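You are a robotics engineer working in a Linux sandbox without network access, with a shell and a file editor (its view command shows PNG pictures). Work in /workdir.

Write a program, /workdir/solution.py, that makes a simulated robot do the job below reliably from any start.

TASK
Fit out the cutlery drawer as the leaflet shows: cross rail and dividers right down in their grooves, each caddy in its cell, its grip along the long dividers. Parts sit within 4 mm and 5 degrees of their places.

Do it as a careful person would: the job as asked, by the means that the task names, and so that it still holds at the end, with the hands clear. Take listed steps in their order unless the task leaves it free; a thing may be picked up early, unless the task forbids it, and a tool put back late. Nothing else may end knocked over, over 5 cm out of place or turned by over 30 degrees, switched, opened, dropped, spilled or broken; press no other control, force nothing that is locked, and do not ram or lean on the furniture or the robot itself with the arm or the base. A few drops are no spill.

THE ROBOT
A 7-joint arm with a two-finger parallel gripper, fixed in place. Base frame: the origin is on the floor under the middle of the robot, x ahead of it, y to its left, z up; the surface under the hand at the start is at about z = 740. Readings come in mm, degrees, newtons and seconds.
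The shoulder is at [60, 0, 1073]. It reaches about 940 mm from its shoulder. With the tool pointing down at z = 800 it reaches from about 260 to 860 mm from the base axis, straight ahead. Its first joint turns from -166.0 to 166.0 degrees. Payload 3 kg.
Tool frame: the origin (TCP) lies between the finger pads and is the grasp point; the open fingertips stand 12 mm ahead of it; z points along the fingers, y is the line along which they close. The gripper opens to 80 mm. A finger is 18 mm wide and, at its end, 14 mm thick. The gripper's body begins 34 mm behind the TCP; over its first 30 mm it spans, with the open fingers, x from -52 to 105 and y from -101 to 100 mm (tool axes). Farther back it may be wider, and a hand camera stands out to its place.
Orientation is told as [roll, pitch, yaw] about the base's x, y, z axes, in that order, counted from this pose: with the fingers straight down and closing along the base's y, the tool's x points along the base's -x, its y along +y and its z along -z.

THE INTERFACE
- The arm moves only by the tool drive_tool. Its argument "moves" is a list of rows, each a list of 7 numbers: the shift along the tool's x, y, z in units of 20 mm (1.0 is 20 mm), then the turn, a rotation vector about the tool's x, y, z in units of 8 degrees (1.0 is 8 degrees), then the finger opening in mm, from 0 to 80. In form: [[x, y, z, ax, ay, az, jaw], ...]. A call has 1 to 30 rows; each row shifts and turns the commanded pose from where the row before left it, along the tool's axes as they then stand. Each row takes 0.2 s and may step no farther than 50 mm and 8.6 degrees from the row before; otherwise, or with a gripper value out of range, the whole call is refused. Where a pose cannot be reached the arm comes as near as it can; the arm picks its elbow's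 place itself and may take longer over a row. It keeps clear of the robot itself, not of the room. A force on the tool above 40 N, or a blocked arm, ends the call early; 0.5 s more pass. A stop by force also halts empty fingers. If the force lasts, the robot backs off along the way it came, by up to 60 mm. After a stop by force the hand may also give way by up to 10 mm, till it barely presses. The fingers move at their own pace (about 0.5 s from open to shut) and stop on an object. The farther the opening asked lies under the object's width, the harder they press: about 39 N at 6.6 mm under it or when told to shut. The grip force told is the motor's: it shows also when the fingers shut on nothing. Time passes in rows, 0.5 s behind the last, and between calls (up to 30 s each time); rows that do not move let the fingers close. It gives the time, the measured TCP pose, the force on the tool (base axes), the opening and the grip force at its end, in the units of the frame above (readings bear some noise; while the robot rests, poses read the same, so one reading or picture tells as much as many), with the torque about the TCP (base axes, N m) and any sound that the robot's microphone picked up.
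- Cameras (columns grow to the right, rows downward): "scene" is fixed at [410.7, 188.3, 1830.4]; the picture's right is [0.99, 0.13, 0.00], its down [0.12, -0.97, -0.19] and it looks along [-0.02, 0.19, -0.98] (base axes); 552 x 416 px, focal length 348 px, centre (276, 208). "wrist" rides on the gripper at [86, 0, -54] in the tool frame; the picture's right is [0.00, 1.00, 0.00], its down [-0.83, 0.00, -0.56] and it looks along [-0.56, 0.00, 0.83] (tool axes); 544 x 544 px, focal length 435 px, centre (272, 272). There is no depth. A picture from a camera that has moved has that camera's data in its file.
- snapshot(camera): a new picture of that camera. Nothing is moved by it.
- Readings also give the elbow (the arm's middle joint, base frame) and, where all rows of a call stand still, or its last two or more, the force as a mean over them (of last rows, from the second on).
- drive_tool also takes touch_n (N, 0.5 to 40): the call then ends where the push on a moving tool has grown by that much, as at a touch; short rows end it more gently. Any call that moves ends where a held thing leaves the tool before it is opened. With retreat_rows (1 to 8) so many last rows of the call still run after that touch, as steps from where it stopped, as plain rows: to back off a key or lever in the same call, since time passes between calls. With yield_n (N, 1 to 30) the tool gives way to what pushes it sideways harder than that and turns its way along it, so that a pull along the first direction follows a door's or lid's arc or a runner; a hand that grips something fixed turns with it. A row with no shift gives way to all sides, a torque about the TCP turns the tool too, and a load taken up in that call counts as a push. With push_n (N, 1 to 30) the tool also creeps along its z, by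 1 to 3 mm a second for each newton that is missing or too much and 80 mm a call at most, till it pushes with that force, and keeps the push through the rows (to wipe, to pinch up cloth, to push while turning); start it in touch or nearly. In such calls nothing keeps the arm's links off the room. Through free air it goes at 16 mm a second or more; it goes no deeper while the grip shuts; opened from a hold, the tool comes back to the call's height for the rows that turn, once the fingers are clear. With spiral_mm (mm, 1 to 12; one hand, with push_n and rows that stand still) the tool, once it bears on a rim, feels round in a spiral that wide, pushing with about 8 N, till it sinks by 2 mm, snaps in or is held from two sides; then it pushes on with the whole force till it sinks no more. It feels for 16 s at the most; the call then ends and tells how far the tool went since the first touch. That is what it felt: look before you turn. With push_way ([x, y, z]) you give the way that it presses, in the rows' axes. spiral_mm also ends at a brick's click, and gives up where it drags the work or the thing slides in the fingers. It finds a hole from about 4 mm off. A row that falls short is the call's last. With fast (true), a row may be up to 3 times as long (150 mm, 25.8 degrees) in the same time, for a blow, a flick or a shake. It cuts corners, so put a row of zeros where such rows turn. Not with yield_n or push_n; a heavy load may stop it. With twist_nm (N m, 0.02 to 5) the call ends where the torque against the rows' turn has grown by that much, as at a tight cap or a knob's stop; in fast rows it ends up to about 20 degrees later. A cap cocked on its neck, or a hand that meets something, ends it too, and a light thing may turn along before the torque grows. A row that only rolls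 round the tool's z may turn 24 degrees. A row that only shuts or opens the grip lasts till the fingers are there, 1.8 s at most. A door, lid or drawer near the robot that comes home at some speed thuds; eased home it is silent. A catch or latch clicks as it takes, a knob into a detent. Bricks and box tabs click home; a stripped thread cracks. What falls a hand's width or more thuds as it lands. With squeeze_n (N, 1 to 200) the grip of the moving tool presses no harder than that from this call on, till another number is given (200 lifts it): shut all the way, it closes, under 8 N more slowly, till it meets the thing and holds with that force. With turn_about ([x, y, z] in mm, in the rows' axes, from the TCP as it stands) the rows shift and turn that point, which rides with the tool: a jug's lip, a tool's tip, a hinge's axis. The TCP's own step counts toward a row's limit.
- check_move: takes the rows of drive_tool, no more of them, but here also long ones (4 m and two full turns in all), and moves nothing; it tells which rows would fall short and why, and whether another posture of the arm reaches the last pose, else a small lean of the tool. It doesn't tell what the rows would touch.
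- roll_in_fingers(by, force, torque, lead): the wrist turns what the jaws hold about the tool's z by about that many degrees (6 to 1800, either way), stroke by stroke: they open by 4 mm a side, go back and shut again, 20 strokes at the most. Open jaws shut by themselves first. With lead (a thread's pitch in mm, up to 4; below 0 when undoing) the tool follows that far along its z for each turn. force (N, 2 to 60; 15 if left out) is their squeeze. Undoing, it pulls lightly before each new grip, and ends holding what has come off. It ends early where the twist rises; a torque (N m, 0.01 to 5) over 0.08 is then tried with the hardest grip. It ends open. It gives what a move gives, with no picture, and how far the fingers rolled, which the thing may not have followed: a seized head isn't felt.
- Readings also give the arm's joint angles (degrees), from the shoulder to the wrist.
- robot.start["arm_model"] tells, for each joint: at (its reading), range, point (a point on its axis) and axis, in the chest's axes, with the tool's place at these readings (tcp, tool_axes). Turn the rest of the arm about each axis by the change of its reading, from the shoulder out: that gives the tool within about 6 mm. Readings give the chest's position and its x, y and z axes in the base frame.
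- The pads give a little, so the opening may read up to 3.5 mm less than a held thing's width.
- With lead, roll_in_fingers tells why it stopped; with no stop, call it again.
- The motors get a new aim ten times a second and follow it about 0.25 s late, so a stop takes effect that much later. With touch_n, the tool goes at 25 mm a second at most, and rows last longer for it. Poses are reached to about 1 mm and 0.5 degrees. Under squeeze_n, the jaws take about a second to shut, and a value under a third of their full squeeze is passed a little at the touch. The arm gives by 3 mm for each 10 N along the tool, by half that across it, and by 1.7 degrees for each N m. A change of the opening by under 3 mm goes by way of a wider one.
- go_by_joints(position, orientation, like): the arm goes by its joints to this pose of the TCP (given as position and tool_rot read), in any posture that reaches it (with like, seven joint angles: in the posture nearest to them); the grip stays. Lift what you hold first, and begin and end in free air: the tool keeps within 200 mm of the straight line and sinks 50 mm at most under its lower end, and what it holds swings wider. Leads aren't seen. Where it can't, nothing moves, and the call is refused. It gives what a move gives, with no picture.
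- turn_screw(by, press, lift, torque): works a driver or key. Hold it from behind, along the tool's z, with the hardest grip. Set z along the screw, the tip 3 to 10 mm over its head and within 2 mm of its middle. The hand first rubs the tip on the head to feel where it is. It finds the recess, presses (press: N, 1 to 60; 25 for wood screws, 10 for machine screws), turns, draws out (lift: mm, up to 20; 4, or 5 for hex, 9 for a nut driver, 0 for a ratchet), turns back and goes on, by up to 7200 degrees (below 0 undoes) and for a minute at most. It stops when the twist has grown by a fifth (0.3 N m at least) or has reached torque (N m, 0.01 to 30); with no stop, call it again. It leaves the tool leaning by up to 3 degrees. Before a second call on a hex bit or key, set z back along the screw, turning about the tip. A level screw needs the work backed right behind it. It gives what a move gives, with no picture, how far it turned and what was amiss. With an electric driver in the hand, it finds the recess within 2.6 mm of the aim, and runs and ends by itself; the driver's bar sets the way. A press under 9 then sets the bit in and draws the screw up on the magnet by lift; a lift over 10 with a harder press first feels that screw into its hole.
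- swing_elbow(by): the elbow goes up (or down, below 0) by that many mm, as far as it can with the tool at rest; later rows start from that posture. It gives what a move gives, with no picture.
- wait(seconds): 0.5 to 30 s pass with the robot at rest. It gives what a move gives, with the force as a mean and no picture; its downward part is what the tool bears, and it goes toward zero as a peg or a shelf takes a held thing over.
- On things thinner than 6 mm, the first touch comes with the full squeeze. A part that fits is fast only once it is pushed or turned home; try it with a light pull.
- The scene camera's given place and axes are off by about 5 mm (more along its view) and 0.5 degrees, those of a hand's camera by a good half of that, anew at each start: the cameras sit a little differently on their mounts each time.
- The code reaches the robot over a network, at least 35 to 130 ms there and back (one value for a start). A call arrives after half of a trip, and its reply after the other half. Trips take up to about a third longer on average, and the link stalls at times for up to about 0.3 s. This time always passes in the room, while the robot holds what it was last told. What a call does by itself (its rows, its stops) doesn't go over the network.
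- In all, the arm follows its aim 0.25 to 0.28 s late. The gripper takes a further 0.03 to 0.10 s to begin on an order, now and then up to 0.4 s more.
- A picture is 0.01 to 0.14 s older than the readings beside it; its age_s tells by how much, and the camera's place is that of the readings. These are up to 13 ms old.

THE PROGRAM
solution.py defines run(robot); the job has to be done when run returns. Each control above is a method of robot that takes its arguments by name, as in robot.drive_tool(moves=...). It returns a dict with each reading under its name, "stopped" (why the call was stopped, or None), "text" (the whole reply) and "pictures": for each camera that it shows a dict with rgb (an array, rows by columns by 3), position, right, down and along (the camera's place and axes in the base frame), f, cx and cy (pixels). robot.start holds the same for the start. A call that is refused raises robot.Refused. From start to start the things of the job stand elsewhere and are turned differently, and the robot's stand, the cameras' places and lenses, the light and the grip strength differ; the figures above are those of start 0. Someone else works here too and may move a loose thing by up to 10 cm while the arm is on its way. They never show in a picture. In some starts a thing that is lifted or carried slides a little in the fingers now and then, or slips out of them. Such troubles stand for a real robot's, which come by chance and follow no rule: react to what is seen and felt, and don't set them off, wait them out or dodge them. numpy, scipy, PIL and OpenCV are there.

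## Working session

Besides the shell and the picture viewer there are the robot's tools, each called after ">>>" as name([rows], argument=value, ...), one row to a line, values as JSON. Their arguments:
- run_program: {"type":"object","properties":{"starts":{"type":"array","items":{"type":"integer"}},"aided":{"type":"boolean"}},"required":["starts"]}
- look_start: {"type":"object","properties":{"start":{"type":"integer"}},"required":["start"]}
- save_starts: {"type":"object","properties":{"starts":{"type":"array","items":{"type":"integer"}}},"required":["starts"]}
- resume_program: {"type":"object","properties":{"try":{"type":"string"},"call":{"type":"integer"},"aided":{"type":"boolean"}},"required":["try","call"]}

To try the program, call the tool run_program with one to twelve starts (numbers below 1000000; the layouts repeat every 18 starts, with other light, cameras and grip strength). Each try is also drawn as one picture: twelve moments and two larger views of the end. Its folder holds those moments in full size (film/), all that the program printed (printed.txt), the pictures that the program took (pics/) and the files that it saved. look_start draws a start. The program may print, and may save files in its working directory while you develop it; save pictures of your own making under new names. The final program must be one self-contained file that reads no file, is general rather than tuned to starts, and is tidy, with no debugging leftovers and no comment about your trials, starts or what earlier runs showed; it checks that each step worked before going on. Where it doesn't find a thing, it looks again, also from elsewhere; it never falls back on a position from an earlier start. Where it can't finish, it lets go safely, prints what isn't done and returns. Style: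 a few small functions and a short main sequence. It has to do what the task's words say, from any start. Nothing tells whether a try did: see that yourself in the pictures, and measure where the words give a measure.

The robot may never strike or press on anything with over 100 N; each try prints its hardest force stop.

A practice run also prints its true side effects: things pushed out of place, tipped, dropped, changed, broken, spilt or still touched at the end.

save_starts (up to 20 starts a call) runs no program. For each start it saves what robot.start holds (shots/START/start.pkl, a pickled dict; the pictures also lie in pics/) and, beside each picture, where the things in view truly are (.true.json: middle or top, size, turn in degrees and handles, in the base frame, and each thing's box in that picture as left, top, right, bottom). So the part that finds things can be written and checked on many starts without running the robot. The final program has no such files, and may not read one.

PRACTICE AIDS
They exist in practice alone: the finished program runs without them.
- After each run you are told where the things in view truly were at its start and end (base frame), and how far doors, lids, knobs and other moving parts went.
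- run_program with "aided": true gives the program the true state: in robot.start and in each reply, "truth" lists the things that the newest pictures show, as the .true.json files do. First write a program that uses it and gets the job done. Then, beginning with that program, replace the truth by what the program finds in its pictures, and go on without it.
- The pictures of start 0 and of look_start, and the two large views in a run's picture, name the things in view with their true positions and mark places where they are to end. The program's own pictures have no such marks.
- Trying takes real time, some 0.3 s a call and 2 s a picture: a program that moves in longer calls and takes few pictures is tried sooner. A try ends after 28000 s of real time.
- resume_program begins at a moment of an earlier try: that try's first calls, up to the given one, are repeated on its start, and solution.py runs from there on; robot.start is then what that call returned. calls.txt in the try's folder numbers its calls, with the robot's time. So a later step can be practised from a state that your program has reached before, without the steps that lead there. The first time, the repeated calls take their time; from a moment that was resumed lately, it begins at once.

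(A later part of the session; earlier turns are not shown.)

```bash
cd /workdir; cat src/e_job.py
```

```text
# ---------------------------------------------------------------- the job

PLAN = [(RAIL, [("wood", pose((0, RAIL_Y, FLOOR)))]),
        (LONG, [("wood", pose((x, 0, FLOOR), 90)) for x in (0, -PITCH, PITCH)]),
        (SHORT, [("wood", pose((x, SHORT_Y, FLOOR))) for x in (-33, 33)]),
        (CADDY, [(colour, pose((x, CELL_Y, FLOOR), 90))
                 for colour, x in (("green", -99), ("white", -33), ("white", 33), ("green", 99))])]


class Job:
    def __init__(self, arm):
        self.arm, self.drawer, self.table = arm, None, TABLE
        self.placed = []        # the parts that are in, in the drawer's frame
        self.loose = []         # the parts seen standing about
        self.held = None        # the part in the fingers, in the hand's frame
        self.lost = None        # the last part handled, where it was last known to be
        self.origin = None      # where the held part stood
        self.bumps = []         # where fingers were stopped by something unseen
        self.dragged = 0        # how often a part has been slid since one was last gripped
        self.chance = np.random.default_rng(0)

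    def contents(self):
        return [Thing(part.shape, self.drawer.T @ part.T) for part in self.placed]

    def things(self):
        return [self.drawer, *self.contents(), *self.loose]

    # ------------------------------------------------------------ the drawer

    def locate_drawer(self, *guesses):
        self.drawer = find_drawer(self.arm, self.placed, guesses)
        self.table = self.drawer.T[2, 3]

    def sight_drawer(self, views):
        """Corrects the drawer's pose by new pictures; seeks it anew if it has been moved."""
        for view in views:
            view.riders += [Thing(self.held.shape, view.hand @ self.held.T)] if self.held else []
        before = self.drawer.T
        quality = fit(views, self.drawer, [2, 2, 0, 0, 0, 1], self.contents(), reaches=(8, 5, 3, 2, 2))
        if quality < 0.6:
            self.locate_drawer(before)

    def view_drawer(self):
        views = [self.arm.look(apply(self.drawer.T, np.array([[0, 15, 40]]))[0], 300, turn, 62) for turn in (45, -30)]
        self.sight_drawer(views)
        return views

    def pull_drawer(self, length):
        """Pulls the drawer towards the robot by its near wall, unless a look from over it shows it elsewhere."""
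        arm, before = self.arm, self.drawer.T
        start, touch, end = (facing(self.drawer) @ pose((33, y, RIM - 5), 90) for y in (-105, -125, -125 - length))
        arm.jaw = 4
        arm.go(raised(start, 80))
        self.sight_drawer([arm.snap()])
        if norm(offset(before, self.drawer.T)) < 6:
            if arm.move(start, step=5, touch_n=5):
                arm.move(touch, step=5)
                arm.move(end, step=4)
                arm.move(arm.H @ pose((8, 0, 0)))
            arm.go(raised(arm.H, 80))
            self.locate_drawer(pose((end - touch)[:3, 3]) @ before)

    def draw_near(self):
        """Brings the empty drawer a little nearer if its far places are beyond the arm."""
        for _ in range(6):
            lack = max(norm(((self.drawer.T @ slot)[:3, 3] - SHOULDER)[:2]) - (846 if shape is CADDY else 791)
                       for shape, slots in PLAN for _, slot in slots)
            if lack < 0:
                return
            self.pull_drawer(min(lack + 10, 44))
        raise Hopeless("the drawer is out of reach")

    # ------------------------------------------------------------ finding the next part

    def look_round(self, spot, distance):
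        self.arm.jaw, turn = 80, self.chance.uniform(-25, 25)
        return [self.arm.look(spot, distance, turn + side, slope) for side, slope in ((-50, 65), (10, 85), (70, 65))]

    def survey(self, shape, spot, awry):
        """Notes the parts of one kind that stand around a spot and, of the colours in awry, those that lie there."""
        if awry:
            self.view_drawer()
        spot, self.loose = np.r_[spot[:2], self.table + 35], []
        views, colours = self.look_round(spot, 420), ["green", "white"] if shape is CADDY else ["wood"]
        self.loose = Search(views, shape, colours, spot, self.things()).standing()
        guesses = [self.drawer.T @ T for T in upright_stands(shape) + halfway_stands(shape) + flat_stands(shape)]
        guesses += [self.lost.T] if self.lost else []
        for colour in awry:
            self.loose += Search(views, shape, [colour], spot, self.things()).lying(guesses)
        self.loose.sort(key=lambda part: (part.merit < 0.3, tilt(part.T) < 20, norm(part.middle() - self.drawer.middle())))

    def seen_from_above(self, part, grip):
        """Corrects a standing part's pose by a picture from over its grip; False if it isn't there."""
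        arm, H = self.arm, part.T @ inv(grip)
        arm.jaw = OPENING[part.shape]
        arm.go(raised(H, 100))
        arm.go(H @ pose((0, 0, 75)))
        views = [arm.snap()]
        if part.shape is CADDY:
            wander(views, part, [2, 2, 3, 4, 4, 2], self.things(), blurs=(5, 4, 3, 2, 1.5))
            return fit(views, part, [3, 3, 3, 5, 5, 3], self.things(), reaches=(6, 4, 3, 2)) > 0.5
        levels = [z for z in self.table + np.array([0, BOARD, RIM, PANEL]) if abs(z - part.T[2, 3]) < 4]
        part.T = pose((*part.T[:2, 3], [*levels, part.T[2, 3]][0]), heading(part.T))
        return fit(views, part, [3, 3, 0, 0, 0, 2], self.things(), reaches=(8, 6, 4, 3, 2)) > 0.5

    def seen_from_round(self, part):
        """Corrects any part's pose by close pictures from three sides; False if it isn't there."""
        shape, views = part.shape, self.look_round(part.middle(), 240 + part.shape.radius)
        seen, swing = Thing(shape.whole if tilt(part.T) > 16 else shape, part.T), 90 / shape.high[0]
        wander(views, seen, [2, 2, 2, 3, swing, swing], self.things(), blurs=(3.5, 2.75, 2, 1.5, 1, 1))
        quality = fit(views, seen, [3, 3, 3, 5, 5, 5], self.things(), reaches=(3, 2, 2))
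        part.T = seen.T
        return quality > (0.7 if on_end(shape, part.T) else 0.45 if shape is CADDY else 0.5)

    def confirm(self, part, slot):
        grip = self.top_grip(part, slot)
        return self.seen_from_round(part) if grip is None else self.seen_from_above(part, grip)

    def seek(self, shape, slots):
        """The next part of a kind and its slot: the part that was lost, else the one best seen beside the drawer."""
        sides = sorted(apply(self.drawer.T, np.array([[330, 0, 40], [-330, 0, 40]])), key=bearing,
                       reverse=shape in (RAIL, LONG))
        around = apply(self.drawer.T, np.array([[0, 0, 0], [-260, 220, 0], [260, 220, 0], [-560, 50, 0], [560, 50, 0]]))
        colours = sorted({slot.colour for slot in slots})
        looks = [(spot, []) for spot in sides] + [(spot, colours) for spot in (*sides, *around)]
        for look in [None] + 2 * [self.lost and (self.lost.middle(), [self.lost.colour]), *looks]:
            if look:
                self.survey(shape, *look)
            for part in self.loose[:]:
                free = [slot for slot in slots if part.shape is shape and slot.colour == part.colour]
                if free:
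                    self.loose.remove(part)
                    if self.confirm(part, free[0].T):
                        self.lost = part
                        return part, free[0]
        raise Hopeless(f"no {shape.name} is found")

    # ------------------------------------------------------------ gripping

    def has_room(self, H, width, part):
        """Whether the open hand can get to pose H at a part."""
        before, tips = H @ pose((0, 0, 60)), fingers(H, min(80, width + 14), FINGERTIP)
        leaflet = Thing(LEAFLET, facing(self.drawer) @ pose((0, 230, 0), roll=-28))
        return (all(map(reachable, (H, before, raised(H, 105))))
                and min(tip.lowest() for tip in tips) > part.lowest() - 1 and Thing(HAND, H).lowest() > self.table + 10
                and clear(H, [part, *self.things()]) and clear(before, [leaflet, *self.things()])
                and not any(tip.touches(thing) for tip in tips for thing in self.things() + self.bumps))

    def homes(self, shape, slot, grip, slack=0):
        """The hand poses that would put a part so gripped in its slot, the best first."""
        ends = [self.drawer.T @ slot @ turn @ inv(grip) for turn in [np.eye(4), HALF_TURN][:1 if shape is LONG else 2]]
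        ends = [H for H in ends if reachable(H, slack) and reachable(raised(H, 130), slack)
                and clear(raised(H, slack / 2), [self.drawer, *self.contents()])]
        return sorted(ends, key=lambda H: abs(twist(H) + 25) - 400 * (shape is CADDY) * (H[:3, 0] @ self.drawer.T[:3, 1]))

    def top_grip(self, part, slot):
        """The best grip that takes a standing part straight to its slot, if there is one."""
        if part.shape is SHORT and tilt(part.T) > 90:
            part.T = part.T @ UPSIDE_DOWN
        if tilt(part.T) > 16 or part.shape is not CADDY and (tilt(part.T) > 7 or abs(part.T[2, 0]) * part.shape.radius > 3):
            return None
        options = [(cost + abs(twist(part.T @ inv(grip)) + 25) / 200, grip) for cost, grip in top_grips(part.shape)]
        for _, grip in sorted(options, key=lambda option: option[0]):
            H = part.T @ inv(grip)
            if self.has_room(H, 6, part) and Thing(HAND, H).lowest() > self.table + 28 and self.homes(part.shape, slot, grip):
                return grip
        return None

    def grasp(self, part, grip, width):
        """Shuts the fingers on a part and checks that it is between them."""
        self.arm.set_jaw(0)
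        if abs(self.arm.width - width + 0.3) > 2 + width / 25:
            self.arm.set_jaw(min(80, self.arm.width + 14))
            raise Trouble(f"the fingers missed the {part.shape.name}")
        self.held, self.bumps, self.dragged = Thing(part.shape, grip, part.colour), [], 0

    def pick(self, part, grip):
        """Grips a standing part from above and lifts it. Returns its marks in the hand."""
        arm, shape, H = self.arm, part.shape, part.T @ inv(grip)
        arm.jaw = OPENING[shape]
        arm.go(H @ pose((0, 0, 75)))
        arm.go(H @ pose((0, 0, 25)), exact=True)
        if not arm.move(H, touch_n=6):
            raise Trouble("the hand met something")
        self.grasp(part, motion(offset(arm.H, H) * [1, 0, 1, 0, 1, 0]) @ grip, 4 if shape is CADDY else 8)
        view = arm.snap()
        if shape is not CADDY:
            part.T = view.hand @ self.held.T
            fit([view], part, [0, 1, 0, 0, 0, 0], reaches=(10, 6, 4))
            self.held.T = inv(view.hand) @ part.T
        self.origin = None if over_drawer(self.drawer, part.middle(), 0) else arm.H @ self.held.T
        arm.go(raised(arm.H, np.clip(self.table + PANEL + 30 - part.lowest(), 30, 105)), step=25)
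        return marks(view, shape, self.held.T)

    # ------------------------------------------------------------ standing a part up anew

    def route(self, H):
        """The way down to a hand pose. A hand that is to lean far is turned high over the drawer."""
        if tilt(H) < 30:
            return [raised(H, 105)]
        middle = self.drawer.T[:3, 3]
        for radius in np.linspace(min(620, norm((middle - SHOULDER)[:2])), 500, 4):
            hub = (pose(SHOULDER, bearing(middle)) @ pose((radius, 0, 60)))[:3, 3]
            turned = pose(hub - H[:3, 3]) @ H
            if reachable(turned, slack=-15):
                break
        above = [raised(H, dz) for dz in (260, 180) if reachable(raised(H, dz))] + [raised(H, 105)]
        return [pose(hub, twist(turned) + bearing(hub) + 45), turned, above[0]]

    def free_grips(self, part):
        """The handiest of the grips on a part that the hand has room for."""
        grips = sorted(any_grips(part), key=lambda grip: grip[0] + self.chance.uniform(0, 12))
        return list(itertools.islice((grip for grip in grips if self.has_room(grip[1], grip[3], part)), 250))

    def turn_for(self, shape, grips, stands):
        """How a part can be taken and set down on one of the stands: the hand's pose, the grip, its width, the stand."""
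        options = [(cost + tilt(T @ inv(grip)), H, grip, width, T) for cost, H, grip, width in grips
                   for T in (self.drawer.T @ stand for stand in stands)
                   if tilt(T @ inv(grip)) < 100 and (abs(inv(grip)[0, 3]) < 45 or not on_end(shape, T))]
        checks = 0
        for _, H, grip, width, T in sorted(options, key=lambda option: option[0]):
            if checks < 60 and self.has_room(T @ inv(grip), width, Thing(shape, T)):
                checks += 1
                if all(self.arm.can_follow([*self.route(A @ pose((0, 0, 60))), A]) for A in (T @ inv(grip), H)):
                    return H, grip, width, T
        return None

    def next_turn(self, part):
        """A turn that stands a part upright or, failing that, leaves it where further turns can."""
        shape, grips, upright = part.shape, self.free_grips(part), upright_stands(part.shape)
        halfway = (self.turn_for(shape, grips, [stand]) for stand in halfway_stands(shape))
        halfway = (turn for turn in halfway if turn and self.turn_for(shape, self.free_grips(Thing(shape, turn[-1])), upright))
        return self.turn_for(shape, grips, upright) or next(halfway, None) or self.turn_for(shape, grips, flat_stands(shape))

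    def restand(self, part):
        """Takes a part that is awry or far off, and stands it on the drawer."""
        turn = self.next_turn(part)
        if not turn:
            return self.drag(part)
        H, grip, width, T = turn
        self.arm.jaw, self.origin = min(80, width + 14), None
        for A in (*self.route(H @ pose((0, 0, 60))), H @ pose((0, 0, 60)), H @ pose((0, 0, 25))):
            self.arm.go(A)
        flat = part.shape is not CADDY and abs(part.T[2, 1]) > 0.9 and width > 40
        touched = not self.arm.move(H @ pose((0, 0, -5 * flat)), step=2.5, touch_n=5)
        short = offset(H, self.arm.H)[2]
        if touched and short > 4:
            self.bumps += fingers(self.arm.H, self.arm.jaw, BUMP)
        self.grasp(part, pose((0, 0, -min(short, 0))) @ grip, width)
        for A in self.route(H)[::-1]:
            self.arm.go(A, step=25)
        if on_end(part.shape, T) and width > 40:
            self.held.T = held_flat(self.arm.snap(), part.shape, self.held.T)
        self.set_down(T)

    def can_drag(self, part, shift):
        """Whether a part can slide so far, staying on the table and sparing the boards and the leaflet."""
        core = apply(part.T, part.shape.centre + 0.7 * (part.shape.whole.points - part.shape.centre))
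        swept = np.vstack([core + share * shift for share in (0.3, 0.6, 1)])
        before, after = apply(inv(facing(self.drawer)), part.middle() + np.outer([0, 1], shift))
        among_boards = part.lowest() < self.table + 5 and abs(before[1]) < 170
        return (min(-175, before[1] - 1) < after[1] < max(215 - part.shape.radius, before[1] + 1)
                and abs(after[0]) < max(400, abs(before[0]) + 1) and not (among_boards and abs(after - before)[0] > 21)
                and not any(thing.shape.contains(apply(inv(thing.T), swept)).any() for thing in self.things() + self.bumps))

    def drags(self, part):
        """Ways to slide a part, with the spots to press on: first those after which it has a grip."""
        frame = facing(self.drawer)
        spots = list(presses(part, heading(frame)))
        ways = self.chance.permutation(range(0, 360, 45)) if part.shape.radius < 50 else (-90, -100, -80, 90)
        shifts = [length * (frame @ pose(yaw=way))[:3, 0] for way in ways for length in (70, 110, 40, 150)]
        shifts = [shift for shift in shifts if self.can_drag(part, shift)]
        outwards = 20 * np.sign((inv(frame) @ part.T)[0, 3]) * frame[:3, 0]
        ease_off = [(outwards, sorted(spots, key=lambda H: H[:3, 3] @ frame[:3, 1]))] * bool(self.can_drag(part, outwards))
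        yield from ease_off * (self.dragged % 2)
        yield from ((shift, spots) for shift in shifts if self.free_grips(Thing(part.shape, pose(shift) @ part.T)))
        yield from [(shift, spots) for shift in shifts] + ease_off

    def drag(self, part):
        """Slides a part that has no grip where it lies to a freer place, with the shut fingertips pressed on it."""
        arm = self.arm
        for shift, spots in self.drags(part):
            for H in spots:
                if all(self.has_room(pose(share * shift - [0, 0, 4]) @ H, -14, part) for share in (0, 0.5, 1)):
                    arm.jaw, self.loose, self.dragged = 0, [], self.dragged + 1
                    arm.go(raised(H, 105))
                    arm.go(raised(H, 20), step=25)
                    arm.move(raised(H, -10), step=2, touch_n=4)
                    arm.move(pose(shift) @ arm.H, step=5, push_n=5, touch_n=15)
                    arm.go(raised(arm.H, 105), step=20)
                    return
        if not over_drawer(self.drawer, part.middle(), 0):
            self.lost = None
        raise Trouble(f"the {part.shape.name} is out of reach")

    def set_down(self, T, early=35):
        """Sets the held part down at pose T, where it may touch that many mm early, and draws the hand back."""
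        arm, shape = self.arm, self.held.shape
        to_wall = on_end(shape, T) * np.sign((inv(self.drawer.T) @ T)[0, 3]) * self.drawer.T[:3, 0]
        H = pose(-10 * to_wall) @ T @ inv(self.held.T)
        for A in self.route(H):
            arm.go(A, step=25)
        arm.go(raised(H, 75 if on_end(shape, T) else 30), exact=True, step=25)
        borne = not arm.move(raised(H, -15), step=2, touch_n=5)
        if not borne or arm.H[2, 3] > H[2, 3] + early:
            raise Trouble(f"the {shape.name} can't be set down")
        if on_end(shape, T):
            H = raised(H, arm.H[2, 3] - H[2, 3] + 4)
            arm.go(H, exact=True)
            arm.move(pose(11 * to_wall) @ H, step=0.7, touch_n=1.5)
            arm.move(raised(arm.H, -8), step=1, touch_n=4)
        self.lost, self.held = Thing(shape, T, self.held.colour), None
        self.loose = [self.lost]
        arm.set_jaw(min(80, arm.width + 10))
        arm.go(arm.H @ pose((0, 0, 60)), step=15)
        for A in self.route(arm.H)[::-1]:
            arm.go(A)

    # ------------------------------------------------------------ putting a part in

    def exact_slot(self, shape, slot):
        """A slot's pose in the drawer, given the play of the parts that it is made of."""
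        if shape is LONG:
            return pose((self.placed[0].T[:3, 3] - [0, RAIL_Y, FLOOR]) * [0.5, 0.5, 0]) @ slot
        if shape is SHORT:
            grooves = [(part.T @ pose((SHORT_Y, 0, 0)))[:3, 3] for part in self.placed if part.shape is LONG]
            left, right = sorted((at for at in grooves if abs(at[0] - slot[0, 3]) < 40), key=lambda at: at[0])
            return pose((*(left + right)[:2] / 2, FLOOR), np.degrees(np.arctan2(*(right - left)[1::-1])))
        return slot

    def put(self, slot, seen):
        """Carries the held part to its slot, checks that it hasn't slid in the fingers, and seats it."""
        arm, held, shape = self.arm, self.held, self.held.shape
        H = self.homes(shape, slot, held.T, slack=6)[0]
        arm.go(raised(pose(self.drawer.T[:3, :3] @ (-slot[:3, 3] * [0.5, 1, 0])) @ H, 130), step=35)
        views = [arm.snap()]
        arm.go(raised(H, 85))
        views.append(arm.snap())
        now = marks(views[-1], shape, held.T)
        shifts = [abs(now.get(point, 99) - miss) for point, miss in seen.items()]
        if arm.width < 2:
            raise Trouble(f"the {shape.name} slipped out")
        if shape is CADDY:
            held.T = in_hand(views[-1], shape, held.T)
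        elif shifts and np.median(shifts) > 3 and norm(offset(held.T, in_hand(views[-1], shape, held.T))[:3]) > 3:
            raise Trouble(f"the {shape.name} slid in the fingers")
        self.sight_drawer(views)
        homes = self.homes(shape, self.exact_slot(shape, slot), held.T, slack=6)
        if not homes:
            raise Trouble(f"the {shape.name} can't be put in as it is held")
        Seating(arm, shape, homes[0] @ held.T, held.T).run()
        self.lost, self.held = Thing(shape, self.drawer.T @ slot, held.colour), None
        arm.set_jaw(min(16, OPENING[shape]))
        arm.go(raised(arm.H, 90), step=20)

    def inspect(self, shape, slot):
        """Checks by eye that a part sits in its slot, and notes where the parts in the drawer now are."""
        self.arm.jaw = 80
        self.placed.append(Thing(shape, slot))
        views = self.view_drawer()
        things = self.contents()
        for part, thing in zip(self.placed, things):
            fit(views, thing, [1, 0.5, 0, 0, 0, 0.3], [self.drawer, *(other for other in things if other is not thing)])
            part.T = inv(self.drawer.T) @ thing.T
        quality = fit(views, things[-1], [1, 0.5, 2, 0.3, 1, 0.3], [self.drawer, *things[:-1]])
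        miss = offset(self.drawer.T @ slot, things[-1].T)
        if quality < 0.45 or norm(miss[:3]) > 3.5 or norm(miss[3:]) > 3:
            self.placed.pop()
            raise Trouble(f"the {shape.name} doesn't sit right")
        self.lost = None

    def free_hand(self):
        """After a step has failed: draws the hand back and sets down what it still holds."""
        arm, self.loose = self.arm, []
        if self.held and arm.width < 2:
            self.lost, self.held = Thing(self.held.shape, arm.H @ self.held.T, self.held.colour), None
        if not self.held:
            arm.move(arm.H @ pose((0, 0, 30)), step=15)
        for H in filter(reachable, self.route(arm.H)[::-1]):
            arm.move(H, step=20)
        if self.held:
            self.put_back()

    def put_back(self):
        """Stands the held part where it came from, or else on the drawer as suits its grip."""
        arm, held, origin, self.origin = self.arm, self.held, self.origin, None
        if arm.width < 10:
            held.T = in_hand(arm.snap(), held.shape, held.T)
        if origin is not None and reachable(origin @ inv(held.T), slack=6):
            return self.set_down(origin, early=11)
        self.view_drawer()
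        stands = upright_stands(held.shape) + (flat_stands(held.shape) or halfway_stands(held.shape))
        hands = [self.drawer.T @ stand @ inv(held.T) for stand in stands]
        self.set_down(min(hands, key=lambda H: tilt(H) + abs(twist(H)) / 9 + 999 * (not reachable(H))) @ held.T)

    def put_in_one(self, shape, slots):
        """Puts one part of a kind in and returns its slot, trying anew where a step fails."""
        trouble = None
        for _ in range(30):
            try:
                if trouble:
                    self.free_hand()
                trouble = None
                part, slot = self.seek(shape, slots)
                grip = self.top_grip(part, slot.T)
                if grip is None:
                    self.restand(part)
                    continue
                self.put(slot.T, self.pick(part, grip))
                self.inspect(shape, slot.T)
                return slot
            except Trouble as error:
                trouble = error
        raise Hopeless(trouble or f"a {shape.name} won't stand")

    def fill(self, shape, slots):
        slots = [Thing(shape, T, colour) for colour, T in slots]
        while slots:
            slots.remove(self.put_in_one(shape, slots))

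    def give_up(self, reason):
        """Lowers what is still held until it is borne, lets go, lifts the hand clear and tells what is left."""
        arm = self.arm
        if self.held and arm.width > 2:
            arm.move(raised(arm.H, self.table + 15 - arm.H[2, 3]), step=5, touch_n=5)
            arm.set_jaw(min(80, arm.width + 10))
        arm.move(raised(arm.H, 120), step=20)
        left = [shape.name for shape, slots in PLAN for _ in slots][len(self.placed):]
        print(f"Not done, because {reason}. Still to be put in: {', '.join(left)}.")


def run(robot):
    job = Job(Arm(robot))
    try:
        job.locate_drawer()
        job.draw_near()
        for shape, slots in PLAN:
            job.fill(shape, slots)
    except (Trouble, Hopeless, robot.Refused) as trouble:
        job.give_up(trouble)
```

```bash
cd /workdir; cat src/*.py > solution.py; ls runs | tail -20; cat dev/trail.py; cat dev/plan.py; cat dev/res.py dev/tg.py; cat dev/drop2.py
```

```text
040_start58
040_start59
040_start60
040_start61
040_start62
041_start43
041_start61
042_start61
043_start63
043_start64
043_start65
043_start66
043_start67
043_start68
043_start69
043_start70
043_start71
043_start72
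043_start73
043_start74


import pickle, traceback, builtins
np.set_printoptions(suppress=True, linewidth=200, precision=1)
_run = run
_lines, _log, _fits, _cases, _arm = [], [], [], [], []
def print(*a):
    _lines.append(' '.join(' '.join(map(str, a)).split()))
def _after(owner, name, report, before=lambda *a, **k: None):
    inner = owner[name] if isinstance(owner, dict) else getattr(owner, name)
    def outer(*a, **k):
        memo = before(*a, **k); out = inner(*a, **k); report(memo, out, *a, **k); return out
    owner.__setitem__(name, outer) if isinstance(owner, dict) else setattr(owner, name, outer)
_G, _r2, _no = globals(), lambda q: round(float(q), 2), lambda *a, **k: None
_after(_G, 'fit', lambda T, q, views, thing, *a, **k: _fits.append((q, T, thing.T, len(views))), lambda views, thing, *a, **k: thing.T)
_after(_G, 'examine', lambda _, d, arm, *a: print('drawer', _r2(_fits[-1][0]), d.T[:3, 3], _r2(heading(d.T)), 'mount', offset(np.eye(4), arm.mount)))
_after(_G, 'in_hand', lambda _, T, view, shape, grip: print('in hand', offset(grip, T)))
_after(_G, 'held_flat', lambda _, T, view, shape, grip: print('flat', _r2(_fits[-1][0]), offset(grip, T)))
_after(Arm, '__init__', _no, lambda s, r: _arm.append(s))
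_after(Arm, 'note', lambda _, o, s, r: s.stopped and 'touch' not in str(s.stopped) and print('stop', str(s.stopped)[:90], s.wrench[0]))
_after(Job, 'sight_drawer', lambda T, _, j, v: print('drawer', _r2(_fits[-1][0]), offset(T, j.drawer.T)), lambda j, v: j.drawer.T)
_after(Job, 'draw_near', lambda T, _, j: T is j.drawer.T or print('pulled', offset(T, j.drawer.T)), lambda j: j.drawer.T)
_after(Job, 'survey', lambda _, o, j, shape, spot, awry: print('seek', shape.name, awry, [(p.shape.name[:2], p.colour[:2], int(100 * p.quality), int(100 * p.rating), p.middle(), int(tilt(p.T))) for p in j.loose]))
def _confirmed(T, ok, j, part, slot):
    print('close', _fits[-1][3], bool(ok), _r2(max(f[0] for f in _fits)), part.middle(), int(tilt(part.T)), 'moved', offset(T, part.T))
    _cases.append(dict(end=len(_log), n=_fits[-1][3], before=T, after=part.T, ok=ok, shape=part.shape.name, things=[(t.shape.name, t.T) for t in j.things()]))
_after(Job, 'confirm', _confirmed, lambda j, part, slot: (_fits.clear(), part.T)[1])
_after(Job, 'seek', lambda _, o, j, *a: print('PART', o[0].shape.name, o[0].colour))
_after(Job, 'next_turn', lambda _, t, j, part: print('turn', t[2], int(tilt(t[0])), int(tilt(t[3] @ inv(t[1]))), offset(np.eye(4), inv(t[1])), offset(j.drawer.T, t[3])) if t else print('no turn'))
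_after(Job, 'drag', lambda _, o, j, part: print('dragged to', offset(facing(j.drawer), j.arm.H)))
_after(Job, 'grasp', lambda _, o, j, *a: print('grip', j.arm.width, j.arm.wrench.ravel(), offset(np.eye(4), j.held.T)))
_after(Job, 'set_down', lambda _, o, j, T, **k: print('set down', offset(j.drawer.T, T)))
_after(Job, 'inspect', lambda _, o, j, shape, slot: print('inspect', shape.name, _r2(_fits[-1][0]), offset(j.drawer.T @ slot, _fits[-1][2])))
_after(Seating, 'step', lambda _, o, s: print('want', s.want.ravel(), 'at', s.at.ravel(), 'load', s.load.ravel(), s.arm.stopped or ''))
_after(Seating, 'run', lambda _, o, s: print('seated', s.at.ravel(), s.load.ravel()))
def _trouble(s, text):
    Exception.__init__(s, text); print('TROUBLE', text, '; width', _arm[-1].width, 'fit', _fits and _r2(_fits[-1][0]))
Trouble.__init__ = _trouble
def run(robot):
    log = _log; log.clear(); _lines.clear(); _cases.clear()
    class Rec:
        start = robot.start
        def __getattr__(s, k): return getattr(robot, k)
        def snapshot(s, camera):
            o = robot.snapshot(camera=camera); print('#%d' % len(log))
            pic = dict(o['pictures'][camera]); pic['rgb'] = cv2.imencode('.png', np.asarray(pic['rgb']))[1]
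            log.append((camera, pic, _arm[-1].width, _arm[-1].mount, o.get('truth'))); return o
    try:
        _run(Rec())
    except (Trouble, Hopeless) as t:
        builtins.print('GAVE UP', t)
    except Exception:
        builtins.print(traceback.format_exc()[-400:])
    finally:
        pickle.dump(log, open('log.pkl', 'wb')); pickle.dump(_cases, open('cases.pkl', 'wb'))
        open('log.txt', 'w').write('\n'.join(_lines) + '\n')
        builtins.print(sum(l.startswith('seated') for l in _lines), 'seated;', [('slip' if 'left the tool' in l else l[12:50].split(' ;')[0]) for l in _lines if l.startswith('TROUBLE') and 'the drop' not in l and 'the drawer' not in l][:5], *[l[:70] for l in _lines if l.startswith('Not done')])
exec(open('dev/common.py').read())
SH={s.name:s for s in (RAIL,LONG,SHORT,CADDY,DRAWER)}
class Stub:
    wrench=np.zeros(6); stopped=None
    def __init__(s): s.log=[]
    def go(s,H,**k): s.H=H; s.log.append(H); return True
    move=go
    def can_follow(s,p): return all(map(reachable,p))
def case(run,k):
    c=[c for c in pickle.load(open(f'runs/{run}/cases.pkl','rb')) if c['ok']][k]
    j=Job.__new__(Job); j.arm=Stub(); DT=c['things'][0][1]; j.drawer=Thing(DRAWER,DT); j.table=DT[2,3]; j.chance=np.random.default_rng(0); j.held=j.lost=None; j.bumps=[]; j.dragged=0
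    th=[Thing(SH[n],T) for n,T in c['things'][1:]]; ins=lambda t: over_drawer(j.drawer,t.middle(),0) and abs(t.T[2,3]-j.table-FLOOR)<.01
    j.placed=[Thing(t.shape,inv(DT)@t.T) for t in th if ins(t)]; j.loose=[t for t in th if not ins(t)]
    return j,Thing(SH[c['shape']],c['after'])
def where(j,p): return offset(facing(j.drawer),p.T@pose(p.shape.centre))


# experiment: go on from a state in which the first DONE parts are in
def run(robot):
    job = Job(Arm(robot))
    every = [(shape, colour, T) for shape, slots in PLAN for colour, T in slots]
    job.placed = [Thing(shape, T) for shape, _, T in every[:DONE]]
    job.arm.jaw = 80
    job.arm.go(raised(job.arm.H, 30))
    job.locate_drawer()
    shape = every[DONE][0]
    job.fill(shape, [(c, T) for s, c, T in every[DONE:] if s is shape])
KIND = LONG


# experiment: let parts fall on the way, several in each try
def run(robot):
    rng = np.random.default_rng(int(abs(robot.start['pictures']['scene']['rgb'].astype(int).sum())) % 100000)
    job = Job(Arm(robot)); arm = job.arm; put = job.put; drops = []
    def faulty(slot, seen):
        if len(job.placed) in drops or rng.random() > 0.35: return put(slot, seen)
        drops.append(len(job.placed))
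        H = job.homes(job.held.shape, slot, job.held.T, slack=6)[0]
        path = between(arm.H, raised(pose(job.drawer.T[:3, :3] @ (-slot[:3, 3] * [0.5, 1, 0])) @ H, 130), 35)
        k = min(len(path), rng.integers(4, 11))
        arm.aim = arm.H
        rows = arm.rows(path[:k + 1], 2)
        for r in rows[k - 1:]: r[6] = arm.width + 3.5
        arm.note(robot.drive_tool(moves=rows)); arm.set_jaw(0)
        print('DROP', len(job.placed), k, len(path))
        raise Trouble('the drop')
    job.put = faulty
    try:
        job.locate_drawer(); job.draw_near()
        for shape, slots in PLAN: job.fill(shape, slots)
    finally:
        builtins.print('drops', drops)
```

```bash
cd /workdir; grep -v -E '^(want|#|drawer)' runs/043_start70/log.txt | cut -c1-230 | sed -n '1,90p'; wc -l runs/043_start70/calls.txt; head -5 runs/043_start70/calls.txt
```

```text
TROUBLE this isn't the drawer ; width 79.9 fit 0.3
TROUBLE this isn't the drawer ; width 79.9 fit 0.3
seek cross rail [] [('cr', 'wo', 86, 52, array([270.6, 710.2, 775.7]), 0), ('lo', 'wo', 90, 43, array([237.2, 747.3, 775.7]), 0), ('lo', 'wo', 94, 51, array([203.6, 784.4, 775.6]), 0), ('lo', 'wo', 92, 46, array([170. , 821.5, 774
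close 1 True 0.84 [270.7 710.8 775.4] 0 moved [ 0.4 0.4 -0.3 0.1 0.1 0. ]
PART cross rail wood
grip 8.0 [-0.1 0.2 0.3 -0. 0. 0.1] [ 15.1 0. -29.2 0. 0.3 0. ]
DROP 0 9 12
TROUBLE the drop ; width 0.2 fit 0.71
seek cross rail ['wood'] [('cr', 'wo', 92, 53, array([426.1, 600. , 784.4]), 97), ('lo', 'wo', 97, 31, array([238.4, 748.9, 775.7]), 0)]
close 3 True 0.92 [425.8 600.1 784.6] 97 moved [-0.2 -0.3 -0.3 -0.4 -0. 0.1]
PART cross rail wood
turn 50 33 68 [ 0. -2. 25. -20.5 116.4 -116.4] [-126.2 39. 139.7 68.6 -70.4 70.4]
grip 49.7 [ 0.1 0.1 0.1 0. 0. -0. ] [ -0.7 25. 2.8 20.5 -116.4 116.4]
flat 0.88 [-0.1 0.3 -0.6 0.3 0. -0.1]
stop stopped in row 12: the force on the tool changed by as much as was asked; the commanded po [ 0.2 -0.7 0.6]
stop stopped in row 19: the force on the tool changed by as much as was asked; the commanded po [ 0.2 0.7 -0.9]
stop stopped in row 7: the force on the tool changed by as much as was asked; the commanded pos [ 0.2 -0.3 0.6]
set down [-126.2 39. 139.7 68.6 -70.4 70.4]
close 3 True 0.88 [346.4 632.1 881.2] 90 moved [ 0.2 0.6 1.5 -0. -0. 0.7]
PART cross rail wood
turn 8 80 10 [ 0. -0. 38. 15.7 -0. 179.3] [ -0. -154. 84.5 0. 0. 0. ]
grip 8.0 [-0.1 -0.1 0.2 0. 0. 0. ] [ -6.6 0. -37.4 -15.7 0. -179.3]
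stop stopped in row 18: the force on the tool changed by as much as was asked; the commanded po [ 0.4 0.8 -0.2]
set down [ -0. -154. 84.5 0. 0. 0. ]
close 1 True 0.8 [330.7 425.8 850.9] 0 moved [-4.1 -0.1 0. 0. 0. -0.6]
PART cross rail wood
grip 7.8 [ 0.1 0.1 -0.1 -0. -0.1 -0. ] [ 16.6 0. -27.2 0.2 -0. -180. ]
TROUBLE the cross rail won't go in ; width 7.8 fit 0.88
in hand [ 3.6 -0.1 -2.8 -0. -6.2 0. ]
stop stopped in row 19: the force on the tool changed by as much as was asked; the commanded po [ 0.5 0. -1.9]
set down [ -0. -154. 84.5 -0. 0. -0. ]
close 1 True 0.78 [335.9 423.3 850.9] 0 moved [ 2. 1.5 0. 0. -0. -0.2]
PART cross rail wood
grip 7.6 [ 0. -0.1 -0.2 0. 0. 0. ] [ 16.6 0. -26.9 0. -0. -180. ]
seated [-0.6 -0.4 -1. -0.6 0.7 -0.6] [ 0.6 -1.4 2.7 0.6 -1.8 3.7]
inspect cross rail 0.92 [-0.1 0.4 -0.4 -0. 0. -0.1]
seek long divider [] [('lo', 'wo', 89, 57, array([236.9, 747.3, 775.7]), 0), ('lo', 'wo', 93, 53, array([203.4, 784.4, 775.9]), 0), ('lo', 'wo', 92, 59, array([169.9, 821.5, 775.2]), 0)]
close 1 True 0.81 [236.8 747.9 775.4] 0 moved [ 0.2 0.5 -0.3 0.2 0.1 -0. ]
PART long divider wood
grip 7.8 [-0.1 -0.1 0.1 0.1 0. 0. ] [ 1. 0. -26.7 0. 0.2 0. ]
DROP 1 6 9
TROUBLE the drop ; width 0.1 fit 0.51
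seek long divider ['wood'] [('lo', 'wo', 85, 55, array([374.8, 601.6, 788.8]), 89), ('lo', 'wo', 96, 28, array([204.5, 786.1, 775.7]), 0)]
close 3 True 0.93 [374.7 601.8 788.5] 89 moved [ 0. -0.3 -0.2 -0.1 0. 0. ]
PART long divider wood
turn 50 15 0 [ 92.4 12. 25. 0. 127.3 127.3] [ -78.3 83.3 65.8 41.8 -100.8 -100.8]
grip 49.7 [ 0.2 -0.3 0. 0. 0. -0. ] [ 92.4 -25. -5.7 -0. -127.3 -127.3]
stop stopped in row 17: the force on the tool changed by as much as was asked; the commanded po [-0.2 -0.6 0.4]
set down [ -78.3 83.3 65.8 41.8 -100.8 -100.8]
close 3 True 0.91 [427.9 679.9 806.9] 90 moved [-0.8 0.1 0.6 1. 0. -0.1]
PART long divider wood
turn 50 10 78 [ 1.7 11.8 25. -89.8 7.9 -7.9] [-126.4 -11. 145.7 -68.6 -70.4 -70.4]
grip 49.4 [ 0. 0.1 1.1 -0. 0.1 -0.1] [ 0.3 25. -9.4 89.8 -7.9 7.9]
flat 0.77 [ 3.2 -0.9 -0.7 -0.6 -0. 0. ]
stop stopped in row 12: the held thing left the tool; the commanded pose is now the measured on [ 0.3 0.1 -0.2]
TROUBLE the arm was stopped: stopped in row 12: the held thing left the tool; the commanded pose is now the measured one ; width 0.5 fit 0.77
seek long divider ['wood'] [('lo', 'wh', 85, 44, array([301.6, 613.3, 803.7]), 88)]
seek long divider [] [('lo', 'wo', 88, 52, array([203.4, 784.3, 775.7]), 0), ('lo', 'wo', 92, 58, array([170.2, 821.2, 775.7]), 0)]
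close 1 True 0.86 [202.6 784.3 775.4] 0 moved [-0.6 0.7 -0.3 0.3 0.1 0.1]
PART long divider wood
grip 7.9 [-0.1 0. 1.7 0.2 -0.1 0.1] [ -2.5 0. -28.9 0. 4.2 0. ]
in hand [ 1.2 0.3 -1.2 -0. -0.7 0. ]
seated [ 0.5 -1.4 -0.1 0.5 0.4 -0.1] [-1. -0.1 2.5 -1. -0.5 4.9]
inspect long divider 0.82 [ 0.2 0.1 -0.5 0.1 -0. -0.2]
close 1 True 0.81 [169.1 822.1 775.4] 0 moved [-0.2 1.3 -0.2 -0. 0. -0. ]
PART long divider wood
grip 7.8 [ 0. 0. 0.2 -0. 0. 0. ] [ -64.3 -0. -34.8 -0.2 0. -180. ]
DROP 2 8 11
TROUBLE the drop ; width 0.1 fit 0.57
seek long divider ['wood'] [('lo', 'wh', 90, 52, array([293.6, 618.9, 800.5]), 88), ('lo', 'wo', 90, 52, array([264. , 729. , 769.1]), 103)]
close 3 True 0.88 [263.2 728.6 768.7] 103 moved [-0.7 0.5 -0.2 -0.1 -0. 0. ]
PART long divider wood
turn 50 38 51 [ 24.4 -9.7 25. -37.9 -104.1 104.1] [-126.4 39. 145.7 70. 68.2 -68.2]
stop stopped in row 13: the force on the tool changed by as much as was asked; the commanded po [-0.6 0.5 1.2]
grip 49.7 [-0. 0.3 -0.1 -0. 0. 0. ] [ 24.9 25. 11.2 37.9 104.1 -104.1]
flat 0.87 [-0.5 3.3 -0.9 0.2 -0. -1.8]
stop stopped in row 15: the force on the tool changed by as much as was asked; the commanded po [ 0.7 -0.5 0.9]
TROUBLE the long divider can't be set down ; width 49.7 fit 0.87
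stop stopped in row 17: the force on the tool changed by as much as was asked; the commanded po [ 0.1 -1. 0.1]
set down [-78.3 83.3 65.8 -84.9 -35.2 35.2]
close 3 True 0.9 [426.6 679.4 807.4] 90 moved [-0.8 -0.5 0.4 -0.8 0.5 -0.1]
PART long divider wood
turn 50 0 88 [ 0. -12. 25. 0. -127.3 127.3] [-126.4 39. 145.7 68.6 -70.4 70.4]
grip 49.2 [-0.2 -0.1 1.4 -0. 0. 0.1] [ -0. 25. -9.6 -0. 127.3 -127.3]
flat 0.81 [ 4.3 1.3 -0.7 0.8 0. 0.4]
stop stopped in row 13: the force on the tool changed by as much as was asked; the commanded po [ 1.3 -0.5 0.7]
TROUBLE the long divider can't be set down ; width 49.2 fit 0.81
stop stopped in row 6: the held thing left the tool; the commanded pose is now the measured one [ 1.9 -1.1 -2.8]
TROUBLE the arm was stopped: stopped in row 6: the held thing left the tool; the commanded pose is now the measured one ; width 0.0 fit 0.84
seek long divider ['wood'] [('lo', 'wo', 88, 46, array([414.9, 568. , 789. ]), 89)]
882 runs/043_start70/calls.txt
1 0.1 s snapshot
2 5.5 s drive_tool
3 5.6 s snapshot
4 7.0 s drive_tool
5 7.2 s snapshot
```

```bash
cd /workdir; grep -v -E '^(want|#|drawer)' runs/043_start70/log.txt | cut -c1-170 | sed -n '91,135p'; tail -30 runs/043_start70/calls.txt | cut -c1-200
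```

```text
close 3 True 0.87 [414.6 567.6 788.8] 89 moved [ 0.5 -0.2 0. -0.6 0. 0. ]
PART long divider wood
turn 50 14 0 [-61.6 -12. 25. 90. 0. 0. ] [-78.3 83.3 65.8 -84.9 -35.2 35.2]
grip 49.3 [ 0. -0.1 0.5 -0. -0. 0.1] [ 61.6 -25. -7.6 -90. 0. 0. ]
stop stopped in row 18: the force on the tool changed by as much as was asked; the commanded po [ 0. -0.4 0.7]
set down [-78.3 83.3 65.8 -84.9 -35.2 35.2]
close 3 True 0.89 [427.7 680.5 807.3] 90 moved [ 0.5 -0.5 1.1 -0.9 0.8 -0.2]
PART long divider wood
turn 50 0 88 [ 0. -12. 25. 0. -127.3 127.3] [-126.4 39. 145.7 68.6 -70.4 70.4]
grip 49.7 [-0. -0.7 2.6 0.1 0.1 -0. ] [ -0. 25. -8.1 -0. 127.3 -127.3]
flat 0.86 [-2.1 0.2 -0.7 0.6 0. 0.3]
TROUBLE the arm can't reach its aim ; width 49.7 fit 0.86
stop stopped in row 19: the force on the tool changed by as much as was asked; the commanded po [-0.6 0.8 0.3]
set down [ 78.3 83.3 65.8 -84.9 35.2 -35.2]
close 3 True 0.81 [572.2 551.3 807.3] 90 moved [ 2.7 -0.4 -0.6 -0.8 0.4 -0. ]
PART long divider wood
turn 50 20 68 [ 3.4 -11.4 25. -20.5 116.4 -116.4] [-126.4 39. 145.7 68.6 -70.4 70.4]
stop stopped in row 14: the force on the tool changed by as much as was asked; the commanded po [ 0.5 -0.8 -0.1]
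grip 49.6 [ 0.1 0.1 0.3 -0.1 0. -0. ] [ -0.7 25. -10.6 20.5 -116.4 116.4]
flat 0.78 [ 0.5 0.8 -0.7 0.8 0. 0.2]
stop stopped in row 10: the force on the tool changed by as much as was asked; the commanded po [ 0.5 -0.2 0.8]
stop stopped in row 7: the force on the tool changed by as much as was asked; the commanded pos [-0.2 -0.9 0.6]
set down [-126.4 39. 145.7 68.6 -70.4 70.4]
close 3 True 0.88 [346. 635.3 886.9] 90 moved [-0. 2.4 -0.6 0.1 -0.1 1.7]
PART long divider wood
turn 8 90 0 [ 0. 0. 38. 0. 0. 180.] [ 0. -154. 84.5 0. 0. 0. ]
grip 7.7 [-0.2 0.1 -0. 0. 0.1 0. ] [ 0. 0. -37.4 -0. -0. -180. ]
TROUBLE the arm can't reach its aim ; width 7.7 fit 0.88
in hand [-0.3 -1. -1.6 -0. -1.2 0. ]
TROUBLE the arm can't reach its aim ; width 7.7 fit 0.29
in hand [-0.9 0.1 0.5 0. -0.1 0. ]
TROUBLE the arm can't reach its aim ; width 7.7 fit 0.27
in hand [ 0. -0.1 -0.4 -0. -0.2 0. ]
TROUBLE the arm can't reach its aim ; width 7.7 fit 0.36
in hand [ 1.9 0.1 0.5 0. -0.1 -0. ]
TROUBLE the arm can't reach its aim ; width 7.7 fit 0.3
in hand [ 1. -0. -0.5 0. -0.2 0. ]
TROUBLE the arm can't reach its aim ; width 7.7 fit 0.35
in hand [ 3.6 0. 0. 0. -0.2 0. ]
TROUBLE the arm can't reach its aim ; width 7.7 fit 0.33
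in hand [ 0.1 0. 0.3 -0. 0.1 0. ]
TROUBLE the arm can't reach its aim ; width 7.7 fit 0.33
in hand [ 1.4 -0.1 -0.1 -0. 0.6 0. ]
TROUBLE the arm can't reach its aim ; width 7.7 fit 0.36
in hand [1.2 0.1 0.8 0. 0. 0. ]
853 1554.0 s drive_tool
854 1554.1 s snapshot
855 1555.5 s drive_tool
856 1556.3 s drive_tool
857 1557.1 s drive_tool
858 1557.9 s drive_tool
859 1558.8 s drive_tool
860 1559.6 s drive_tool
861 1560.4 s drive_tool
862 1560.6 s snapshot
863 1562.2 s drive_tool
864 1563.0 s drive_tool
865 1563.8 s drive_tool
866 1564.7 s drive_tool
867 1565.5 s drive_tool
868 1566.3 s drive_tool
869 1567.3 s drive_tool
870 1567.4 s snapshot
871 1569.0 s drive_tool
872 1569.8 s drive_tool
873 1570.6 s drive_tool
874 1571.5 s drive_tool
875 1572.3 s drive_tool
876 1573.2 s drive_tool
877 1574.0 s drive_tool
878 1574.1 s snapshot
879 1575.6 s drive_tool
880 1576.4 s drive_tool
881 1577.3 s drive_tool
882 1578.1 s drive_tool
```

```bash
cd /workdir; grep -v -E '^(want|#|drawer)' runs/043_start74/log.txt | cut -c1-190 | awk '/DROP/{n++} n>=1' | sed -n '1,70p'
```

```text
DROP 1 10 21
TROUBLE the drop ; width 0.1 fit 0.9
seek long divider ['wood'] [('lo', 'wo', 82, 57, array([320.9, 610.7, 815.1]), 161), ('lo', 'wo', 94, 50, array([198.4, 714.1, 775.1]), 0)]
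close 3 True 0.82 [320.7 610.6 815.4] 162 moved [-0.1 -0.2 -0.3 0. 0.1 -0. ]
PART long divider wood
turn 8 3 70 [ -3.4 0. 2.6 -177.3 0. 31.3] [126.4 39. 145.7 68.6 70.4 -70.4]
grip 7.6 [-0.2 0. 0.6 0. 0. 0. ] [ 4.1 0. 1.3 177.3 -0. -31.3]
stop stopped in row 2: the held thing left the tool; the commanded pose is now the measured one [-0.1 0.8 -0.5]
TROUBLE the arm was stopped: stopped in row 2: the held thing left the tool; the commanded pose is now the measured one ; width 0.1 fit 0.82
seek long divider ['wood'] [('lo', 'wo', 86, 40, array([442.3, 625.1, 825.5]), 156), ('lo', 'wo', 97, 47, array([198.4, 713.7, 775.7]), 0)]
close 3 True 0.85 [442.1 625. 826.2] 156 moved [-0. 0.1 -0.8 0. -0.1 -0. ]
PART long divider wood
turn 8 6 60 [ -5. 0. 3.3 -0. -150. -0. ] [-126.4 39. 145.7 70. 68.2 -68.2]
grip 7.5 [-0.6 -0.6 0.8 0.1 -0.1 0. ] [ -6. 0. 0.9 0. 150. 0. ]
TROUBLE the arm can't reach its aim ; width 7.5 fit 0.85
in hand [-10.9 -0.5 -4.8 0. 11.7 -0. ]
stop stopped in row 9: the force on the tool passed its limit at 40 N (the readings are from af [ 0.7 -0.4 0.4]
TROUBLE the arm was stopped: stopped in row 9: the force on the tool passed its limit at 40 N (the readings are from after the stop); the commanded pose is now the measured one ; width 7.5 f
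in hand [ 2.3 -0. 0.6 -0. 2.5 -0. ]
stop stopped in row 11: the arm was blocked (hand on something outside); the commanded pose is [ 0.3 0.9 -0.6]
TROUBLE the arm was stopped: stopped in row 11: the arm was blocked (hand on something outside); the commanded pose is now the measured one ; width 7.5 fit 0.85
in hand [ 0.7 0.1 -5.5 -0. -4. 0. ]
stop stopped in row 9: the force on the tool passed its limit at 44 N (the readings are from af [-0.2 -1.6 4.5]
TROUBLE the arm was stopped: stopped in row 9: the force on the tool passed its limit at 44 N (the readings are from after the stop); the commanded pose is now the measured one ; width 7.5 f
in hand [15.7 -0.2 4.5 0. 1.1 0. ]
stop stopped in row 11: the force on the tool passed its limit at 40 N (the readings are from a [-0.9 -0.6 0.5]
TROUBLE the arm was stopped: stopped in row 11: the force on the tool passed its limit at 40 N (the readings are from after the stop); the commanded pose is now the measured one ; width 7.5 
in hand [ 0.4 -0.1 2.4 0. 0.3 0. ]
stop stopped in row 11: the force on the tool passed its limit at 40 N (the readings are from a [-1.6 -0.6 0.5]
TROUBLE the arm was stopped: stopped in row 11: the force on the tool passed its limit at 40 N (the readings are from after the stop); the commanded pose is now the measured one ; width 7.5 
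in hand [-5.5 0. -1.3 -0. -3.3 -0. ]
stop stopped in row 11: the force on the tool passed its limit at 40 N (the readings are from a [-1.2 -1.1 0. ]
TROUBLE the arm was stopped: stopped in row 11: the force on the tool passed its limit at 40 N (the readings are from after the stop); the commanded pose is now the measured one ; width 7.5 
in hand [ 1.3 0. 8. 0. 11.2 -0. ]
stop stopped in row 11: the arm was blocked (hand on something outside); the commanded pose is [ 0. 0. -0.2]
TROUBLE the arm was stopped: stopped in row 11: the arm was blocked (hand on something outside); the commanded pose is now the measured one ; width 7.5 fit 0.85
in hand [ 2.3 -0.1 12.1 -0. 4.5 -0. ]
stop stopped in row 12: the arm was blocked (hand on something outside); the commanded pose is [ 0.7 -0.2 -1.2]
TROUBLE the arm was stopped: stopped in row 12: the arm was blocked (hand on something outside); the commanded pose is now the measured one ; width 7.5 fit 0.83
in hand [ 2.1 -0. 4.2 0. 2.2 0. ]
stop stopped in row 11: the force on the tool passed its limit at 40 N (the readings are from a [ 0. 0.5 -1.2]
TROUBLE the arm was stopped: stopped in row 11: the force on the tool passed its limit at 40 N (the readings are from after the stop); the commanded pose is now the measured one ; width 7.5 
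in hand [ 5.1 0.1 10.1 -0. 5.5 0. ]
stop stopped in row 11: the arm was blocked (hand on something outside); the commanded pose is [-0.6 -0.1 -1.4]
TROUBLE the arm was stopped: stopped in row 11: the arm was blocked (hand on something outside); the commanded pose is now the measured one ; width 7.5 fit 0.87
in hand [-0.3 0.1 2.7 0. 0.3 -0. ]
stop stopped in row 11: the arm was blocked (hand on something outside); the commanded pose is [-0.8 0.3 -0.5]
TROUBLE the arm was stopped: stopped in row 11: the arm was blocked (hand on something outside); the commanded pose is now the measured one ; width 7.5 fit 0.86
in hand [-1.5 0.2 5.8 0. -1.2 -0. ]
stop stopped in row 11: the force on the tool passed its limit at 40 N (the readings are from a [ 2.1 -2.7 5.8]
TROUBLE the arm was stopped: stopped in row 11: the force on the tool passed its limit at 40 N (the readings are from after the stop); the commanded pose is now the measured one ; width 7.5 
in hand [-4.5 -0.4 -7.9 0. 4.4 0. ]
stop stopped in row 11: the force on the tool passed its limit at 40 N (the readings are from a [ 0.8 0.6 -0.8]
TROUBLE the arm was stopped: stopped in row 11: the force on the tool passed its limit at 40 N (the readings are from after the stop); the commanded pose is now the measured one ; width 7.5 
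in hand [ 2.1 0.4 16. -0. 6.1 -0. ]
stop stopped in row 12: the force on the tool passed its limit at 40 N (the readings are from a [-0.7 -3.8 11.9]
TROUBLE the arm was stopped: stopped in row 12: the force on the tool passed its limit at 40 N (the readings are from after the stop); the commanded pose is now the measured one ; width 7.5 
in hand [-4.2 -0. -3.4 -0. 1.5 0. ]
stop stopped in row 12: the force on the tool passed its limit at 40 N (the readings are from a [-4.4 -9.1 25.4]
TROUBLE the arm was stopped: stopped in row 12: the force on the tool passed its limit at 40 N (the readings are from after the stop); the commanded pose is now the measured one ; width 7.5 
in hand [ 2.3 -0.1 -3.1 0. 2.2 0. ]
stop stopped in row 2: the force on the tool passed its limit at 52 N (the readings are from af [ 1.7 -0.5 5.5]
TROUBLE the arm was stopped: stopped in row 2: the force on the tool passed its limit at 52 N (the readings are from after the stop); the commanded pose is now the measured one ; width 7.5 f
stop stopped in row 1: the force on the tool passed its limit at 40 N (the readings are from af [ 2.9 0.3 16.7]
stop stopped in row 2: the force on the tool passed its limit at 40 N (the readings are from af [ 0. -0.7 -1. ]
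in hand [-2.4 0. 11.3 0. 2.9 -0. ]
stop stopped in row 2: the force on the tool passed its limit at 56 N (the readings are from af [ 0.1 0. -1.2]
TROUBLE the arm was stopped: stopped in row 2: the force on the tool passed its limit at 56 N (the readings are from after the stop); the commanded pose is now the measured one ; width 7.5 f
in hand [-3.3 0.2 3.3 -0. 2.8 0. ]
stop stopped in row 12: the force on the tool passed its limit at 40 N (the readings are from a [-5.6 -5.2 11.5]
```

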